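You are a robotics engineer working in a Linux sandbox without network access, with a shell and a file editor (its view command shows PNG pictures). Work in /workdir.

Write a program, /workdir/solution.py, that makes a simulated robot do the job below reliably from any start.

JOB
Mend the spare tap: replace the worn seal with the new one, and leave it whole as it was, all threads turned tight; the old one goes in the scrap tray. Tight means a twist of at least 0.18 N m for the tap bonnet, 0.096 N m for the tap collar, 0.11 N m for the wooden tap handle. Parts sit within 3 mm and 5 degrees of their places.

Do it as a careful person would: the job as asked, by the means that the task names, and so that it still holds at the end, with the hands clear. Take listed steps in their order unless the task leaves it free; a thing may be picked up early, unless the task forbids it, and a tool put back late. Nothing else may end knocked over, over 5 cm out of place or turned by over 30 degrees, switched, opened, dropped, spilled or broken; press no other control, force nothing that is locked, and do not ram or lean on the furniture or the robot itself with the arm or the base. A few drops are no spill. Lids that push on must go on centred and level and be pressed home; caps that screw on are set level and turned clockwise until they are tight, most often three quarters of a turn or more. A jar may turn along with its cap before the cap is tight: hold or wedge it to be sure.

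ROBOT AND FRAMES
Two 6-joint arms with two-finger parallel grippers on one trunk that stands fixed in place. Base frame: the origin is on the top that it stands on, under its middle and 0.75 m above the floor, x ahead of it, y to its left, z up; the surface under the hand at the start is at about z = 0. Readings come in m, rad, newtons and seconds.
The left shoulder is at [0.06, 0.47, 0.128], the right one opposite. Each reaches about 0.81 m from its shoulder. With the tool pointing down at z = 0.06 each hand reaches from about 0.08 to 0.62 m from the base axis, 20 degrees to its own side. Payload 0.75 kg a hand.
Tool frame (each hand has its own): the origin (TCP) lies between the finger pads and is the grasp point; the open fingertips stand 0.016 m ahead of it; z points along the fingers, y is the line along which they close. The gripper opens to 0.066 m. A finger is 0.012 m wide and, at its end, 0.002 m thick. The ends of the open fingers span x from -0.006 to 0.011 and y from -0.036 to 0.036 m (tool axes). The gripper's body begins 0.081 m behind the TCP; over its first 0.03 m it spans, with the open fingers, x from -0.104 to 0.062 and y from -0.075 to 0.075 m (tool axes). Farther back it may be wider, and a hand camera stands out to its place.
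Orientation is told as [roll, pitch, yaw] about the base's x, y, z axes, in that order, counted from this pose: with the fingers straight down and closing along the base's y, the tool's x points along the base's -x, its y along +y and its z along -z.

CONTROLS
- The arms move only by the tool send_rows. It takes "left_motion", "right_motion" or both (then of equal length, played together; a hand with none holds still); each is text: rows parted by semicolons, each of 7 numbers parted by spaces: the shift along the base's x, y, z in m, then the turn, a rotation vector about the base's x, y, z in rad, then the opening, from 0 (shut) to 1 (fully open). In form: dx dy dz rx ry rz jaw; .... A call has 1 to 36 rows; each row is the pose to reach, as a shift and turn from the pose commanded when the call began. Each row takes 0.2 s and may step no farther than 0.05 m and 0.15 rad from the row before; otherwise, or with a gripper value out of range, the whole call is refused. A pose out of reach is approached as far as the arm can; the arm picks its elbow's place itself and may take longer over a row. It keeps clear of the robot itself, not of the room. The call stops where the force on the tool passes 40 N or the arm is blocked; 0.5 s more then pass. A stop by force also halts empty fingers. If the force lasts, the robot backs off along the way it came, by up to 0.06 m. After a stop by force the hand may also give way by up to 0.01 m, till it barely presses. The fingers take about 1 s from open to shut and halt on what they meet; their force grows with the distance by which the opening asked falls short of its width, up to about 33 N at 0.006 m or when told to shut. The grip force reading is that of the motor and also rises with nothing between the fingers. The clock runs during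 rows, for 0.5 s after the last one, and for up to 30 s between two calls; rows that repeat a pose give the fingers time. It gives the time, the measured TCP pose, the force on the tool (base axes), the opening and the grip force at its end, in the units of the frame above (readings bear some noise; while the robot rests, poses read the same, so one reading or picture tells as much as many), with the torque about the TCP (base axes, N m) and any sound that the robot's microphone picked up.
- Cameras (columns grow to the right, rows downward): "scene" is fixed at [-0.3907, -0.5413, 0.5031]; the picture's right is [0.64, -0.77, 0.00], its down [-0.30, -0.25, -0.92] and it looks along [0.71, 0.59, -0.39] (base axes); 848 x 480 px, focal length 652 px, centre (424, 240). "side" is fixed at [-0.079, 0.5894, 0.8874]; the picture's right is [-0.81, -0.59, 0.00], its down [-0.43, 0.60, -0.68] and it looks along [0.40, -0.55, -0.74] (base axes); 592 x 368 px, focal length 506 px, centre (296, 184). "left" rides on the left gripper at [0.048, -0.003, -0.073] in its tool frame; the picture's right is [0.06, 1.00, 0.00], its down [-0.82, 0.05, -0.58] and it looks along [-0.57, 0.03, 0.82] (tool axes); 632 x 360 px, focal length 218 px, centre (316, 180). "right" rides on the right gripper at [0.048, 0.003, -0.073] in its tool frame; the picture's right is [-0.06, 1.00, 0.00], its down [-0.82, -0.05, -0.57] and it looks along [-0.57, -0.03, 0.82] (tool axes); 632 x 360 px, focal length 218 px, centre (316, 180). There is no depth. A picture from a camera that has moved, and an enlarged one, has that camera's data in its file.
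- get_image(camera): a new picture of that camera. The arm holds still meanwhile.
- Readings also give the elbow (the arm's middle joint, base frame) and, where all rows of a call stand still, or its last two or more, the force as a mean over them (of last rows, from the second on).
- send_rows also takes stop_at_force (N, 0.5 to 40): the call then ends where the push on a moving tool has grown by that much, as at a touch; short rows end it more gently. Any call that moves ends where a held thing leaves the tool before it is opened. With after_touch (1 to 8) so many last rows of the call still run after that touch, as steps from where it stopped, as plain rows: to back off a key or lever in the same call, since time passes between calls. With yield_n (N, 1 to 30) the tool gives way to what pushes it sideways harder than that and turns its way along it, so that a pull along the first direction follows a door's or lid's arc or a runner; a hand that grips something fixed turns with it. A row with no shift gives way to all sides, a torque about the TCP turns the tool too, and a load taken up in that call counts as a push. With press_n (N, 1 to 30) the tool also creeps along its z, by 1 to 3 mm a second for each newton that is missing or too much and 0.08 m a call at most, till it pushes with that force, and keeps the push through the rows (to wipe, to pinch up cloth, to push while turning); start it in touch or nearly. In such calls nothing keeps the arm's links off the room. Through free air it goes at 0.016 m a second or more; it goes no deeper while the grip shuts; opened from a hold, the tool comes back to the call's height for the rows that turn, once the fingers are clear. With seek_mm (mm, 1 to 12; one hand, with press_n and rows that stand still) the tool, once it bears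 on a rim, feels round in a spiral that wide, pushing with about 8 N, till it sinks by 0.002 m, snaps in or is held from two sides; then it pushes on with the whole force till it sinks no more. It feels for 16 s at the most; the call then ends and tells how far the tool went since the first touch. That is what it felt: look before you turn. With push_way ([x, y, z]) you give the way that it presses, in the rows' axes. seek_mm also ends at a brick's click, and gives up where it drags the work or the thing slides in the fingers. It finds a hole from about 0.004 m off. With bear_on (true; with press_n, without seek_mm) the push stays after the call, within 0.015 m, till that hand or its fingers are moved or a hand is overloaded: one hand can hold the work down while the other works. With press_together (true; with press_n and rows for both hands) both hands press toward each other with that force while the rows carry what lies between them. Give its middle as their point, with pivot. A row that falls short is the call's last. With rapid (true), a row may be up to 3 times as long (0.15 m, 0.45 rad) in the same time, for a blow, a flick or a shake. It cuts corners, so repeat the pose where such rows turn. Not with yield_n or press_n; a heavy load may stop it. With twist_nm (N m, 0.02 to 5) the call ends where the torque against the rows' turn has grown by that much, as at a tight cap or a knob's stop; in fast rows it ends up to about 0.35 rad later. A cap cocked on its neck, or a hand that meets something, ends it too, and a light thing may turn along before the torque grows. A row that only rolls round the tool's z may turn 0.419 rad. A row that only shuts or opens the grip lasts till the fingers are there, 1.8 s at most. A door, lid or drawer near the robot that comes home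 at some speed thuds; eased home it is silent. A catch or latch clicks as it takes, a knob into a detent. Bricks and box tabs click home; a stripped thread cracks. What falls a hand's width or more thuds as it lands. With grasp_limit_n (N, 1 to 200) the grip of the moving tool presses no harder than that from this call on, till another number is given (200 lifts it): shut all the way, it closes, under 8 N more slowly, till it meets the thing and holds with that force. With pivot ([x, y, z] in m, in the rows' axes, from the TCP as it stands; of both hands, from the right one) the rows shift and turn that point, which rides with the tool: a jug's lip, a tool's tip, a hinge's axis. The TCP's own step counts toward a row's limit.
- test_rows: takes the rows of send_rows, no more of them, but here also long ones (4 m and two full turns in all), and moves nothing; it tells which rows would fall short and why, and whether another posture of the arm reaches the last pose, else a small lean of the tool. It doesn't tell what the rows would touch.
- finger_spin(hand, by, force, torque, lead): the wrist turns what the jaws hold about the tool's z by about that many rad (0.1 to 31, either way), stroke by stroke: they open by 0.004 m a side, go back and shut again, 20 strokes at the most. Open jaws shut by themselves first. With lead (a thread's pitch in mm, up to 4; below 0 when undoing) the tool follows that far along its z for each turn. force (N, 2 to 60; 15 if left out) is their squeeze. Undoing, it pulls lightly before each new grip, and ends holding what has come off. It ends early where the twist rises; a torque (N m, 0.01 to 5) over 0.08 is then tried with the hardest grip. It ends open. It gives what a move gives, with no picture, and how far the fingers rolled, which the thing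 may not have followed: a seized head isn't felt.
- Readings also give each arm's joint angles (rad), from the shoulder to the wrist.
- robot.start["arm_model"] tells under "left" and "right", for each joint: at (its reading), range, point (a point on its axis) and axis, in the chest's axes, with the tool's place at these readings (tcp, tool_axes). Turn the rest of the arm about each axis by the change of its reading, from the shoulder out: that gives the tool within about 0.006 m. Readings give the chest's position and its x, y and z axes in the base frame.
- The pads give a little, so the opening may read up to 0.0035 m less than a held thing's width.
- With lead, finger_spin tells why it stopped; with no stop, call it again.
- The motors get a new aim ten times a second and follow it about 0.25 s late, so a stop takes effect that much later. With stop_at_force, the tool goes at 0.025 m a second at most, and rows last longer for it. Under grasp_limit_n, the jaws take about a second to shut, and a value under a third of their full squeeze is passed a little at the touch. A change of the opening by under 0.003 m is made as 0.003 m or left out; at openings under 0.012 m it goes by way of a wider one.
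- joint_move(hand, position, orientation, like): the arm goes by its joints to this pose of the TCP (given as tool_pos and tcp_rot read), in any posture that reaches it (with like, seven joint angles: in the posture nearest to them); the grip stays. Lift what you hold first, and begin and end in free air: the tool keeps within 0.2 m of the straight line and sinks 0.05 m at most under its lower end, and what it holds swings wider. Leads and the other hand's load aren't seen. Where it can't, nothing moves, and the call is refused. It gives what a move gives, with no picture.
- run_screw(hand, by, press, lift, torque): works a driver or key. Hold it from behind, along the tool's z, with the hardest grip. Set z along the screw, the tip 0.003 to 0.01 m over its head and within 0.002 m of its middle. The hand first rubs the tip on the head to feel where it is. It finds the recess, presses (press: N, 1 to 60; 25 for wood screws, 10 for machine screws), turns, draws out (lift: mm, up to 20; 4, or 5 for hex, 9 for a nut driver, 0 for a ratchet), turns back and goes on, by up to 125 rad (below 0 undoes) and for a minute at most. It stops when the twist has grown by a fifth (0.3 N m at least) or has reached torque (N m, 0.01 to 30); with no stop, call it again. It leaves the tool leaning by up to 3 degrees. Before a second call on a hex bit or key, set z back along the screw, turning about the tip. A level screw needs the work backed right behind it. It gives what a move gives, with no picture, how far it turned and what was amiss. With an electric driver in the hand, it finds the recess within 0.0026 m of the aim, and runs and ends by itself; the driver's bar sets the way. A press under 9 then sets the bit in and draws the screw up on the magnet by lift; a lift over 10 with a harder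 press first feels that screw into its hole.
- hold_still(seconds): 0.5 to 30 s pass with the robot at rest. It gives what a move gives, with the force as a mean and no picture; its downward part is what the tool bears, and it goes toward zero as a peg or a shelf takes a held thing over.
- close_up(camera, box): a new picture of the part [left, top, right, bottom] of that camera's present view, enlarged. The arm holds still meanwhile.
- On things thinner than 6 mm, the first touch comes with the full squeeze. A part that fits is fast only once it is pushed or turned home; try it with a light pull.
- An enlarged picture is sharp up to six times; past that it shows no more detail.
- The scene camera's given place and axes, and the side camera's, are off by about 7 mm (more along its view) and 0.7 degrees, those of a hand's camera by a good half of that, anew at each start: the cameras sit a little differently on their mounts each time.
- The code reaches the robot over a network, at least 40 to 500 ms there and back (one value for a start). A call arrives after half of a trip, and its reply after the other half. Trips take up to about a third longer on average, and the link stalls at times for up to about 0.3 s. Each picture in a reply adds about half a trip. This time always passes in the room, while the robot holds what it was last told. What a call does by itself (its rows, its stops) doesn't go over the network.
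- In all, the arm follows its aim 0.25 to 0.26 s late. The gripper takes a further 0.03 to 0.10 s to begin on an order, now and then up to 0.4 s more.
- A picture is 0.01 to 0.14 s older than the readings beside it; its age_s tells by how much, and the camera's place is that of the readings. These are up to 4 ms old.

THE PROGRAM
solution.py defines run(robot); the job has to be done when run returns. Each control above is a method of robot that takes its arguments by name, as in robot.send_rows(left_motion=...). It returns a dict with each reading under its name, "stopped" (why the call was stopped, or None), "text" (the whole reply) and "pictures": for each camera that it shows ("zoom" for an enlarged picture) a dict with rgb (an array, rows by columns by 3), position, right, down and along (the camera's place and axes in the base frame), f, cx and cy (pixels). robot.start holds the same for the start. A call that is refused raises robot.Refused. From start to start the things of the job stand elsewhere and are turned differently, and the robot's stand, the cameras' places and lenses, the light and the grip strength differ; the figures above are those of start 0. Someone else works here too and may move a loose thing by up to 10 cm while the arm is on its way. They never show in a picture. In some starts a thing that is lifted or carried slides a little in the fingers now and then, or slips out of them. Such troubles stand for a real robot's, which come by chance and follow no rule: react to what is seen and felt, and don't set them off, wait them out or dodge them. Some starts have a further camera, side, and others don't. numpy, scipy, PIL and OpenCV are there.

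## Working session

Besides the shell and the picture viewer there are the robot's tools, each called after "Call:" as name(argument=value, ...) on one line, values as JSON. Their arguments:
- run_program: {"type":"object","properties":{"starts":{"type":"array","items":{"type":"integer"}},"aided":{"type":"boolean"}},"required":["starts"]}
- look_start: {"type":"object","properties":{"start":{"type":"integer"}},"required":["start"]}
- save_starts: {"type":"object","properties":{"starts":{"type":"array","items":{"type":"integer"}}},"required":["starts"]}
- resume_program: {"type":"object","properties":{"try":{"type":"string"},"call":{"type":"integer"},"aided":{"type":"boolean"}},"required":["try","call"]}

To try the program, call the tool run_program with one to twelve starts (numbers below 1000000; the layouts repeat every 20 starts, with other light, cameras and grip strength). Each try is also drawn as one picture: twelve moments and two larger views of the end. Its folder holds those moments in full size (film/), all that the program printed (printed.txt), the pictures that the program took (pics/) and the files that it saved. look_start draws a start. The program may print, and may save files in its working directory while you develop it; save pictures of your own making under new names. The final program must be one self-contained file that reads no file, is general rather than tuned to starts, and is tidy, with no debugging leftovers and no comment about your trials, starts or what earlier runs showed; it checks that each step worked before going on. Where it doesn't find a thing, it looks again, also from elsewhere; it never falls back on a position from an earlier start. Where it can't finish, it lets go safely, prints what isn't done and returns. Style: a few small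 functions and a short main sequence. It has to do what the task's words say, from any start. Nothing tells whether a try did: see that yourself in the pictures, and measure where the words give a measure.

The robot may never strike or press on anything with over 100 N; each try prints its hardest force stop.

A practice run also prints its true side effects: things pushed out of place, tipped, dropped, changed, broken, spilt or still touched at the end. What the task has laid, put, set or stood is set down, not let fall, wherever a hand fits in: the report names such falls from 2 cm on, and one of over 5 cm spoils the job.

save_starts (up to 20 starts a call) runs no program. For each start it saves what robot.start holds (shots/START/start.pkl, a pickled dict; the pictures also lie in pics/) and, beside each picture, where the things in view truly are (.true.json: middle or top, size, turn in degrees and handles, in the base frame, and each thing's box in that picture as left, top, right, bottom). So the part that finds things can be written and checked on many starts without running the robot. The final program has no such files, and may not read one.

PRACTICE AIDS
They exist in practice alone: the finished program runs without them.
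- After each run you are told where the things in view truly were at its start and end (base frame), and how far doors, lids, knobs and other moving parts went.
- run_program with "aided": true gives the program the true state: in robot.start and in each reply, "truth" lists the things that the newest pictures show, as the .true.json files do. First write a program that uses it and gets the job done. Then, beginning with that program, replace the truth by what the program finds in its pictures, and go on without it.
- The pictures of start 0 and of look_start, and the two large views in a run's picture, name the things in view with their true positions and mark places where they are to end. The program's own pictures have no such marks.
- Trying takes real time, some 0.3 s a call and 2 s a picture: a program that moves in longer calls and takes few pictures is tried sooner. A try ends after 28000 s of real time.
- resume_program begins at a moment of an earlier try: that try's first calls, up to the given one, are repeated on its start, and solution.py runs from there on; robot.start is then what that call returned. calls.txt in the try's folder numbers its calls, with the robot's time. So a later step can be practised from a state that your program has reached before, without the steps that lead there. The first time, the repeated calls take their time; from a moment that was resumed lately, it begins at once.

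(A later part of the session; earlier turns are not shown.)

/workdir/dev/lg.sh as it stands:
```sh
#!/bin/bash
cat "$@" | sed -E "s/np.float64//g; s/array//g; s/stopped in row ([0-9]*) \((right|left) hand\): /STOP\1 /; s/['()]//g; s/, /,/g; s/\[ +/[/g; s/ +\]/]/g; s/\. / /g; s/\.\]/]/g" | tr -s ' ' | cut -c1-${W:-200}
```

Call:
run_program(starts=[240,241,242,243,244,245,246,247,248,249,251,259], aided=true)

```text
start 240: the program ran to its end; ended at 1180 s after 1016 calls; force stops 0; side effects: none; picture: runs/039_start240/film.png
truly, at the start (base frame, m): spare tap stand middle [0.217, -0.089, 0.076], turned -87.0 degrees; new seal middle [0.195, -0.315, 0.027], turned -108.0 degrees; tap bonnet middle [0.217, -0.089, 0.117], turned -87.0 degrees; tap collar middle [0.217, -0.089, 0.14], turned -87.0 degrees; wooden tap handle middle [0.217, -0.089, 0.193], turned -87.0 degrees; tap scrap top [0.232, 0.118, 0.004], turned -73.0 degrees; scrap tray middle [0.232, 0.118, 0.013], turned -73.0 degrees; spare tap leaflet middle [0.49, -0.146, 0.133], turned -100.0 degrees; seal board middle [0.195, -0.315, 0.017], turned -108.0 degrees
truly, at the end (base frame, m): spare tap stand middle [0.217, -0.088, 0.076], turned -87.0 degrees; new seal middle [0.216, -0.089, 0.115], turned 57.0 degrees; friction washer middle [0.217, -0.089, 0.121], turned 59.0 degrees; tap bonnet middle [0.217, -0.088, 0.117], turned 21.0 degrees; tap collar middle [0.217, -0.088, 0.14], turned -35.0 degrees; wooden tap handle middle [0.217, -0.088, 0.193], turned 179.0 degrees; worn seal middle [0.231, 0.116, 0.007], turned -77.0 degrees; tap scrap top [0.232, 0.118, 0.004], turned -73.0 degrees; seal board middle [0.195, -0.315, 0.017], turned -108.0 degrees
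bonnet: not seen where it should be

start 241: the program ran to its end; ended at 1467 s after 960 calls; force stops 0; side effects: none; picture: runs/039_start241/film.png
truly, at the start (base frame, m): spare tap stand middle [0.236, -0.077, 0.076], turned -50.0 degrees; new seal middle [0.248, -0.35, 0.027], turned -119.0 degrees; tap bonnet middle [0.236, -0.077, 0.117], turned -50.0 degrees; tap collar middle [0.236, -0.077, 0.14], turned -50.0 degrees; wooden tap handle middle [0.236, -0.077, 0.193], turned -50.0 degrees; tap scrap top [0.31, 0.179, 0.004], turned -93.0 degrees; scrap tray middle [0.31, 0.179, 0.013], turned -93.0 degrees; seal board middle [0.248, -0.35, 0.017], turned -119.0 degrees; spare tap leaflet middle [0.596, -0.097, 0.133], turned -99.0 degrees
truly, at the end (base frame, m): spare tap stand middle [0.236, -0.077, 0.076], turned -49.0 degrees; tap bonnet middle [0.236, -0.077, 0.117], turned 26.0 degrees; tap collar middle [0.236, -0.077, 0.14], turned 30.0 degrees; wooden tap handle middle [0.236, -0.077, 0.193], turned -160.0 degrees; worn seal middle [0.308, 0.179, 0.007], turned -25.0 degrees; tap scrap top [0.311, 0.179, 0.004], turned -93.0 degrees; seal board middle [0.249, -0.35, 0.017], turned -119.0 degrees; scrap tray middle [0.311, 0.179, 0.013], turned -93.0 degrees

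start 242: the program ran to its end; ended at 1121 s after 946 calls; force stops 0; side effects: none; picture: runs/039_start242/film.png
truly, at the start (base frame, m): spare tap stand middle [0.267, -0.079, 0.076], turned -142.0 degrees; new seal middle [0.248, -0.35, 0.027], turned -85.0 degrees; tap bonnet middle [0.267, -0.079, 0.117], turned -142.0 degrees; tap collar middle [0.267, -0.079, 0.14], turned -142.0 degrees; wooden tap handle middle [0.267, -0.079, 0.193], turned -142.0 degrees; tap scrap top [0.336, 0.186, 0.004], turned -94.0 degrees; scrap tray middle [0.336, 0.186, 0.013], turned -94.0 degrees; seal board middle [0.248, -0.35, 0.017], turned -85.0 degrees; spare tap leaflet middle [0.595, -0.159, 0.133], turned -96.0 degrees
truly, at the end (base frame, m): spare tap stand middle [0.264, -0.079, 0.076], turned -140.0 degrees; new seal middle [0.264, -0.078, 0.115], turned 88.0 degrees; tap bonnet middle [0.264, -0.079, 0.117], turned -86.0 degrees; tap collar middle [0.264, -0.079, 0.14], turned -99.0 degrees; wooden tap handle middle [0.264, -0.079, 0.193], turned 130.0 degrees; worn seal middle [0.333, 0.186, 0.007], turned -119.0 degrees; tap scrap top [0.336, 0.186, 0.004], turned -94.0 degrees; seal board middle [0.248, -0.35, 0.017], turned -85.0 degrees; scrap tray middle [0.336, 0.186, 0.013], turned -94.0 degrees

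start 243: the program ran to its end; ended at 1623 s after 1385 calls; force stops 0; side effects: none; picture: runs/039_start243/film.png
truly, at the start (base frame, m): spare tap stand middle [0.187, -0.081, 0.076], turned -109.0 degrees; new seal middle [0.182, -0.358, 0.027], turned -108.0 degrees; tap bonnet middle [0.187, -0.081, 0.117], turned -109.0 degrees; tap collar middle [0.187, -0.081, 0.14], turned -109.0 degrees; wooden tap handle middle [0.187, -0.081, 0.193], turned -109.0 degrees; tap scrap top [0.211, 0.135, 0.004], turned -69.0 degrees; scrap tray middle [0.211, 0.135, 0.013], turned -69.0 degrees; spare tap leaflet middle [0.497, -0.053, 0.133], turned -91.0 degrees; seal board middle [0.182, -0.358, 0.017], turned -108.0 degrees
truly, at the end (base frame, m): spare tap stand middle [0.186, -0.081, 0.076], turned -109.0 degrees; new seal middle [0.186, -0.081, 0.115], turned 68.0 degrees; friction washer middle [0.186, -0.081, 0.121], turned 37.0 degrees; tap bonnet middle [0.186, -0.081, 0.117], turned -3.0 degrees; tap collar middle [0.186, -0.081, 0.14], turned -32.0 degrees; wooden tap handle middle [0.186, -0.081, 0.193], turned 50.0 degrees; worn seal middle [0.212, 0.136, 0.007], turned -97.0 degrees; tap scrap top [0.211, 0.135, 0.004], turned -69.0 degrees; seal board middle [0.182, -0.359, 0.017], turned -108.0 degrees
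handle: the held thing left the tool
handle: the arm was blocked (hand on something outside)
handle: the arm was blocked
bonnet: not seen where it should be
handle: the held thing left the tool
handle: the held thing left the tool

start 244: the program ran to its end; ended at 1107 s after 932 calls; force stops 0; side effects: none; picture: runs/039_start244/film.png
truly, at the start (base frame, m): spare tap stand middle [0.167, -0.066, 0.076], turned -55.0 degrees; new seal middle [0.095, -0.314, 0.027], turned -102.0 degrees; tap bonnet middle [0.167, -0.066, 0.117], turned -55.0 degrees; tap collar middle [0.167, -0.066, 0.14], turned -55.0 degrees; wooden tap handle middle [0.167, -0.066, 0.193], turned -55.0 degrees; tap scrap top [0.131, 0.139, 0.004], turned -86.0 degrees; spare tap leaflet middle [0.393, -0.054, 0.133], turned -88.0 degrees; scrap tray middle [0.131, 0.139, 0.013], turned -86.0 degrees; seal board middle [0.095, -0.314, 0.017], turned -102.0 degrees
truly, at the end (base frame, m): spare tap stand middle [0.166, -0.066, 0.076], turned -55.0 degrees; new seal middle [0.167, -0.066, 0.115], turned 35.0 degrees; friction washer middle [0.166, -0.066, 0.121], turned 82.0 degrees; tap bonnet middle [0.166, -0.066, 0.117], turned -4.0 degrees; tap collar middle [0.166, -0.066, 0.14], turned -2.0 degrees; wooden tap handle middle [0.166, -0.066, 0.193], turned -157.0 degrees; worn seal middle [0.131, 0.137, 0.007], turned -55.0 degrees; tap scrap top [0.131, 0.139, 0.004], turned -86.0 degrees; seal board middle [0.095, -0.313, 0.017], turned -102.0 degrees

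start 245: the program ran to its end; ended at 1132 s after 988 calls; force stops 0; side effects: none; picture: runs/039_start245/film.png
truly, at the start (base frame, m): spare tap stand middle [0.201, -0.041, 0.076], turned -64.0 degrees; new seal middle [0.179, -0.232, 0.027], turned -56.0 degrees; tap bonnet middle [0.201, -0.041, 0.117], turned -64.0 degrees; tap collar middle [0.201, -0.041, 0.14], turned -64.0 degrees; wooden tap handle middle [0.201, -0.041, 0.193], turned -64.0 degrees; tap scrap top [0.227, 0.261, 0.004], turned -96.0 degrees; spare tap leaflet middle [0.494, 0.072, 0.133], turned -99.0 degrees; scrap tray middle [0.227, 0.261, 0.013], turned -96.0 degrees; seal board middle [0.179, -0.232, 0.017], turned -56.0 degrees
truly, at the end (base frame, m): spare tap stand middle [0.195, -0.032, 0.076], turned -69.0 degrees; new seal middle [0.195, -0.033, 0.115], turned 100.0 degrees; tap bonnet middle [0.195, -0.032, 0.117], turned -6.0 degrees; tap collar middle [0.195, -0.032, 0.14], turned 1.0 degrees; wooden tap handle middle [0.195, -0.032, 0.193], turned -168.0 degrees; worn seal middle [0.225, 0.257, 0.007], turned -50.0 degrees; tap scrap top [0.227, 0.261, 0.004], turned -96.0 degrees; scrap tray middle [0.227, 0.261, 0.013], turned -96.0 degrees; seal board middle [0.179, -0.232, 0.017], turned -56.0 degrees

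start 246: the program ran to its end; ended at 1156 s after 925 calls; force stops 0; side effects: none; picture: runs/039_start246/film.png
truly, at the start (base frame, m): spare tap stand middle [0.268, -0.088, 0.076], turned -127.0 degrees; new seal middle [0.2, -0.313, 0.027], turned -58.0 degrees; tap bonnet middle [0.268, -0.088, 0.117], turned -127.0 degrees; tap collar middle [0.268, -0.088, 0.14], turned -127.0 degrees; wooden tap handle middle [0.268, -0.088, 0.193], turned -127.0 degrees; tap scrap top [0.226, 0.129, 0.004], turned -117.0 degrees; scrap tray middle [0.226, 0.129, 0.013], turned -117.0 degrees; seal board middle [0.2, -0.313, 0.017], turned -58.0 degrees; spare tap leaflet middle [0.495, -0.084, 0.133], turned -91.0 degrees
truly, at the end (base frame, m): spare tap stand middle [0.268, -0.088, 0.076], turned -127.0 degrees; new seal middle [0.268, -0.088, 0.115], turned 101.0 degrees; friction washer middle [0.268, -0.088, 0.121], turned 24.0 degrees; tap bonnet middle [0.268, -0.088, 0.117], turned -90.0 degrees; tap collar middle [0.268, -0.088, 0.14], turned -57.0 degrees; wooden tap handle middle [0.268, -0.088, 0.193], turned 130.0 degrees; worn seal middle [0.224, 0.126, 0.007], turned -123.0 degrees; tap scrap top [0.226, 0.129, 0.004], turned -117.0 degrees; seal board middle [0.201, -0.313, 0.017], turned -58.0 degrees

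start 247: the program ran to its end; ended at 1918 s after 1361 calls; force stops 0; side effects: none; picture: runs/039_start247/film.png
truly, at the start (base frame, m): spare tap stand middle [0.142, -0.001, 0.076], turned -90.0 degrees; new seal middle [0.134, -0.312, 0.027], turned -64.0 degrees; tap bonnet middle [0.142, -0.001, 0.117], turned -90.0 degrees; tap collar middle [0.142, -0.001, 0.14], turned -90.0 degrees; wooden tap handle middle [0.142, -0.001, 0.193], turned -90.0 degrees; tap scrap top [0.209, 0.236, 0.004], turned -99.0 degrees; scrap tray middle [0.209, 0.236, 0.013], turned -99.0 degrees; seal board middle [0.134, -0.312, 0.017], turned -64.0 degrees; spare tap leaflet middle [0.439, -0.124, 0.133], turned -101.0 degrees
truly, at the end (base frame, m): spare tap stand middle [0.141, -0.001, 0.076], turned -90.0 degrees; new seal middle [0.141, -0.002, 0.115], turned 96.0 degrees; tap bonnet middle [0.141, -0.001, 0.117], turned -6.0 degrees; tap collar middle [0.141, -0.001, 0.14], turned -152.0 degrees; wooden tap handle middle [0.141, -0.001, 0.193], turned 171.0 degrees; worn seal middle [0.208, 0.232, 0.007], turned -67.0 degrees; tap scrap top [0.209, 0.236, 0.004], turned -99.0 degrees; seal board middle [0.134, -0.312, 0.017], turned -64.0 degrees; scrap tray middle [0.209, 0.236, 0.013], turned -99.0 degrees
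handle: the held thing left the tool
washer: the held thing left the tool
collar: the held thing left the tool
collar: the held thing left the tool

start 248: the program ran to its end; ended at 1176 s after 939 calls; force stops 0; side effects: none; picture: runs/039_start248/film.png
truly, at the start (base frame, m): spare tap stand middle [0.213, -0.068, 0.076], turned -142.0 degrees; new seal middle [0.234, -0.266, 0.027], turned -61.0 degrees; tap bonnet middle [0.213, -0.068, 0.117], turned -142.0 degrees; tap collar middle [0.213, -0.068, 0.14], turned -142.0 degrees; wooden tap handle middle [0.213, -0.068, 0.193], turned -142.0 degrees; tap scrap top [0.29, 0.241, 0.004], turned -103.0 degrees; spare tap leaflet middle [0.545, -0.104, 0.133], turned -77.0 degrees; seal board middle [0.234, -0.266, 0.017], turned -61.0 degrees; scrap tray middle [0.29, 0.241, 0.013], turned -103.0 degrees
truly, at the end (base frame, m): spare tap stand middle [0.213, -0.068, 0.076], turned -142.0 degrees; new seal middle [0.213, -0.069, 0.115], turned 108.0 degrees; tap bonnet middle [0.213, -0.068, 0.117], turned -75.0 degrees; tap collar middle [0.213, -0.068, 0.14], turned -74.0 degrees; wooden tap handle middle [0.213, -0.068, 0.193], turned 113.0 degrees; worn seal middle [0.29, 0.239, 0.007], turned -114.0 degrees; tap scrap top [0.29, 0.241, 0.004], turned -103.0 degrees; seal board middle [0.235, -0.266, 0.017], turned -61.0 degrees; scrap tray middle [0.29, 0.241, 0.013], turned -103.0 degrees

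start 249: the program ran to its end; ended at 1356 s after 937 calls; force stops 0; side effects: none; picture: runs/039_start249/film.png
truly, at the start (base frame, m): spare tap stand middle [0.209, -0.052, 0.076], turned -114.0 degrees; new seal middle [0.245, -0.299, 0.027], turned -106.0 degrees; tap bonnet middle [0.209, -0.052, 0.117], turned -114.0 degrees; tap collar middle [0.209, -0.052, 0.14], turned -114.0 degrees; wooden tap handle middle [0.209, -0.052, 0.193], turned -114.0 degrees; tap scrap top [0.311, 0.203, 0.004], turned -110.0 degrees; scrap tray middle [0.311, 0.203, 0.013], turned -110.0 degrees; spare tap leaflet middle [0.542, -0.006, 0.133], turned -94.0 degrees; seal board middle [0.245, -0.299, 0.017], turned -106.0 degrees
truly, at the end (base frame, m): spare tap stand middle [0.209, -0.052, 0.076], turned -114.0 degrees; new seal middle [0.209, -0.051, 0.115], turned 68.0 degrees; tap bonnet middle [0.209, -0.052, 0.117], turned -43.0 degrees; tap collar middle [0.209, -0.052, 0.14], turned -52.0 degrees; wooden tap handle middle [0.209, -0.052, 0.193], turned 117.0 degrees; worn seal middle [0.308, 0.199, 0.007], turned -86.0 degrees; tap scrap top [0.311, 0.204, 0.004], turned -110.0 degrees; seal board middle [0.245, -0.299, 0.017], turned -106.0 degrees; scrap tray middle [0.311, 0.204, 0.013], turned -110.0 degrees

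start 251: the program ran to its end; ended at 1129 s after 912 calls; force stops 0; side effects: none; picture: runs/039_start251/film.png
truly, at the start (base frame, m): spare tap stand middle [0.149, -0.143, 0.076], turned -93.0 degrees; new seal middle [0.161, -0.322, 0.027], turned -63.0 degrees; tap bonnet middle [0.149, -0.143, 0.117], turned -93.0 degrees; tap collar middle [0.149, -0.143, 0.14], turned -93.0 degrees; wooden tap handle middle [0.149, -0.143, 0.193], turned -93.0 degrees; tap scrap top [0.248, 0.179, 0.004], turned -106.0 degrees; seal board middle [0.161, -0.322, 0.017], turned -63.0 degrees; scrap tray middle [0.248, 0.179, 0.013], turned -106.0 degrees
truly, at the end (base frame, m): spare tap stand middle [0.149, -0.143, 0.076], turned -93.0 degrees; new seal middle [0.149, -0.143, 0.115], turned 102.0 degrees; tap bonnet middle [0.149, -0.143, 0.117], turned -51.0 degrees; tap collar middle [0.149, -0.143, 0.14], turned -33.0 degrees; wooden tap handle middle [0.149, -0.143, 0.193], turned 166.0 degrees; worn seal middle [0.246, 0.183, 0.007], turned -69.0 degrees; tap scrap top [0.248, 0.179, 0.004], turned -106.0 degrees; seal board middle [0.161, -0.322, 0.017], turned -63.0 degrees; scrap tray middle [0.248, 0.179, 0.013], turned -106.0 degrees

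start 259: the program ran to its end; ended at 1139 s after 968 calls; force stops 0; side effects: none; picture: runs/039_start259/film.png
truly, at the start (base frame, m): spare tap stand middle [0.346, -0.071, 0.076], turned -36.0 degrees; new seal middle [0.293, -0.306, 0.027], turned -82.0 degrees; tap bonnet middle [0.346, -0.071, 0.117], turned -36.0 degrees; tap collar middle [0.346, -0.071, 0.14], turned -36.0 degrees; wooden tap handle middle [0.346, -0.071, 0.193], turned -36.0 degrees; tap scrap top [0.318, 0.133, 0.004], turned -100.0 degrees; scrap tray middle [0.318, 0.133, 0.013], turned -100.0 degrees; seal board middle [0.293, -0.306, 0.017], turned -82.0 degrees; spare tap leaflet middle [0.597, -0.063, 0.133], turned -84.0 degrees
truly, at the end (base frame, m): spare tap stand middle [0.346, -0.072, 0.076], turned -36.0 degrees; new seal middle [0.346, -0.071, 0.115], turned 82.0 degrees; tap bonnet middle [0.346, -0.072, 0.117], turned 14.0 degrees; tap collar middle [0.346, -0.072, 0.14], turned 18.0 degrees; wooden tap handle middle [0.346, -0.072, 0.193], turned -124.0 degrees; worn seal middle [0.312, 0.133, 0.007], turned -27.0 degrees; tap scrap top [0.318, 0.133, 0.004], turned -100.0 degrees; seal board middle [0.292, -0.306, 0.017], turned -82.0 degrees
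```

```bash
cd /workdir; for s in 240 243; do grep -E '^(!!|==)' runs/039_start$s/log.txt | cut -c1-120; done; n=$(grep -n 'bonnet: not seen' runs/039_start240/log.txt | cut -d: -f1); W=150 dev/lg.sh runs/039_start240/log.txt | sed -n "$((n-14)),$((n))p";  n=$(grep -n 'bonnet: not seen' runs/039_start243/log.txt | cut -d: -f1); W=150 dev/lg.sh runs/039_start243/log.txt | sed -n "$((n-14)),$((n))p"
```

```text
== park_handle call 9 t 14.2
== park_collar call 147 t 181.9
== park_bonnet call 241 t 290.3
== park_washer call 329 t 393.8
== scrap_seal call 381 t 9.6
== mount_seal call 471 t 445.7
== mount_washer call 540 t 597.3
== mount_bonnet call 608 t 657.6
!! bonnet: not seen where it should be #618
== mount_collar call 790 t 884.0
== mount_handle call 892 t 1018.3
== end 1016
== park_handle call 10 t 15.5
!! handle: the held thing left the tool #129
!! handle: the arm was blocked (hand on something outside) #209
!! handle: the arm was blocked #227
== park_collar call 314 t 389.5
== park_bonnet call 386 t 477.6
== park_washer call 472 t 579.2
== scrap_seal call 526 t 9.9
== mount_seal call 619 t 633.2
== mount_washer call 690 t 790.0
== mount_bonnet call 760 t 852.0
!! bonnet: not seen where it should be #783
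== mount_collar call 934 t 1068.8
== mount_handle call 1033 t 1205.9
!! handle: the held thing left the tool #1066
!! handle: the held thing left the tool #1189
== end 1385
 grip<mount #606 p [212.4 -89.4 136.1] t [-0 -0] gap 36.8 F [0 0.3 1.3] T 0.03 q6 -2.50 
 fit v080 mount [214.1 -87.6 116.8] d [1 -0.4 0.7] s 0.49 tool [2.9 -0.1 19.4] 
 grip<mount #608 p [212.3 -89.3 135.9] t [-0.1 0.1] gap 41.9 F [-0.1 0.6 1.5] T 0.02 q6 -2.50 
 truth stand [217,-89,76] -87.0/0 washer [217,-89,121] 60.0/0
== mount_bonnet call 608 t 657.6
 follow<rise<cheapest #609 p [211.8 -89.7 192.4] t [-0.7 -1.5] gap 41.9 F [0.1 0.6 -2.1] T -0.01 q6 -2.50 
 roll<rise<cheapest #610 p [213.6 -87.7 196.5] t [-0.2 0.3] gap 41.9 F [2.7 5 1.1] T -0.02 q6 -0.01 
 grip<inspect<approach #612 p [213.4 -88.5 196.2] t [-0.2 0.3] gap 51.8 F [1.8 3.5 -0.3] T -0.01 q6 -0.00 
 follow<travel<inspect #613 p [153.6 -237.1 215.5] t [0.3 1] gap 51.8 F [1 2.9 0.7] T 0.01 q6 0.06 
 follow<travel<inspect #614 p [305.1 -491.7 203] t [-0.6 0] gap 51.8 F [-2.8 -0.3 -0.5] T -0.01 q6 0.05 
 follow<travel<inspect #615 p [363.2 -495.4 203.7] t [-0.3 0] gap 51.8 F [-4.5 0.1 -1.1] T 0.03 q6 0.21 
 follow<travel<inspect #616 p [364 -497.1 77.4] t [1 -0.2] gap 51.8 F [-0.4 0 1.1] T -0.05 q6 0.22 
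 follow<travel<inspect #617 p [362 -496.8 72.2] t [0.1 -0.1] gap 51.8 F [0.4 -0.1 1.8] T -0.02 q6 0.21 
 fit v081 inspect [355.6 -553.5 -2.6] d [7.2 -14.3 0] s 0.18 tool [-6.9 -56.3 74.6] 
!! bonnet: not seen where it should be #618
 fit v162 inspect [316.5 -588.7 -0.7] d [0.1 -0.5 -0.8] s 0.70 tool [4.2 -46.4 75.9] 
 inspect<approach<pick #772 p [320.2 -589.8 59.3] t [-0.3 0] gap 52.1 F [-0.1 0 1.7] T -0.05 q6 0.03 
 fit v164 standing [316.5 -588.5 -0.6] d [0 0.2 0.1] s 0.35 tool [3.9 -0.6 59.8] 
 fit v166 standing [316.5 -587.7 20.3] d [0 1 -1] s 0.18 tool [4.3 0.2 38.8] 
 slide<approach<pick #774 p [319.2 -590.3 53.6] t [0.2 -0.2] gap 52.1 F [0.4 0.3 1.8] T 0.02 q6 0.02 
 slide<approach<pick #775 p [318.6 -589.9 47.7] t [-0.1 -0.1] gap 52.1 F [0 -0.4 1.5] T -0.03 q6 0.02 
 slide<approach<pick #776 p [319.7 -589.8 42.1] t [0.1 0.2] gap 52.1 F [1 0.3 1.8] T -0.01 q6 0.01 
 slide<approach<pick #777 p [319.8 -589.8 37] t [-0.1 0.3] gap 52.1 F [1.2 -0.4 1.4] T -0.01 q6 0.01 
 slide<approach<pick #778 p [319.9 -590.1 30.8] t [-0.1 0.3] gap 52.1 F [0.5 -0.1 1.9] T -0.04 q6 0.01 
 slide<approach<pick #779 p [319 -590.4 25.4] t [-0 -0] gap 52.1 F [0.4 -0.3 1.9] T -0.01 q6 0.02 
 slide<approach<pick #780 p [319.1 -590.2 21.7] t [-0.1 0.1] gap 52.1 F [1.2 -0.5 1.6] T -0.02 q6 0.02 
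 grip<clasp<pick #781 p [318.4 -589.6 20.1] t [0 -0] gap 44.1 F [-0.2 -1.3 0.6] T 0.06 q6 0.02 
 settle<centre<clasp #782 p [319.4 -590.1 20] t [0.3 -0.3] gap 44.1 F [1.2 -1.4 1] T -0.04 q6 0.02 
 fit v167 centre [311.5 -589.9 -3] d [-5 -1.3 -2.3] s 0.07 tool [7.8 -3 22.8] 
!! bonnet: not seen where it should be #783
```

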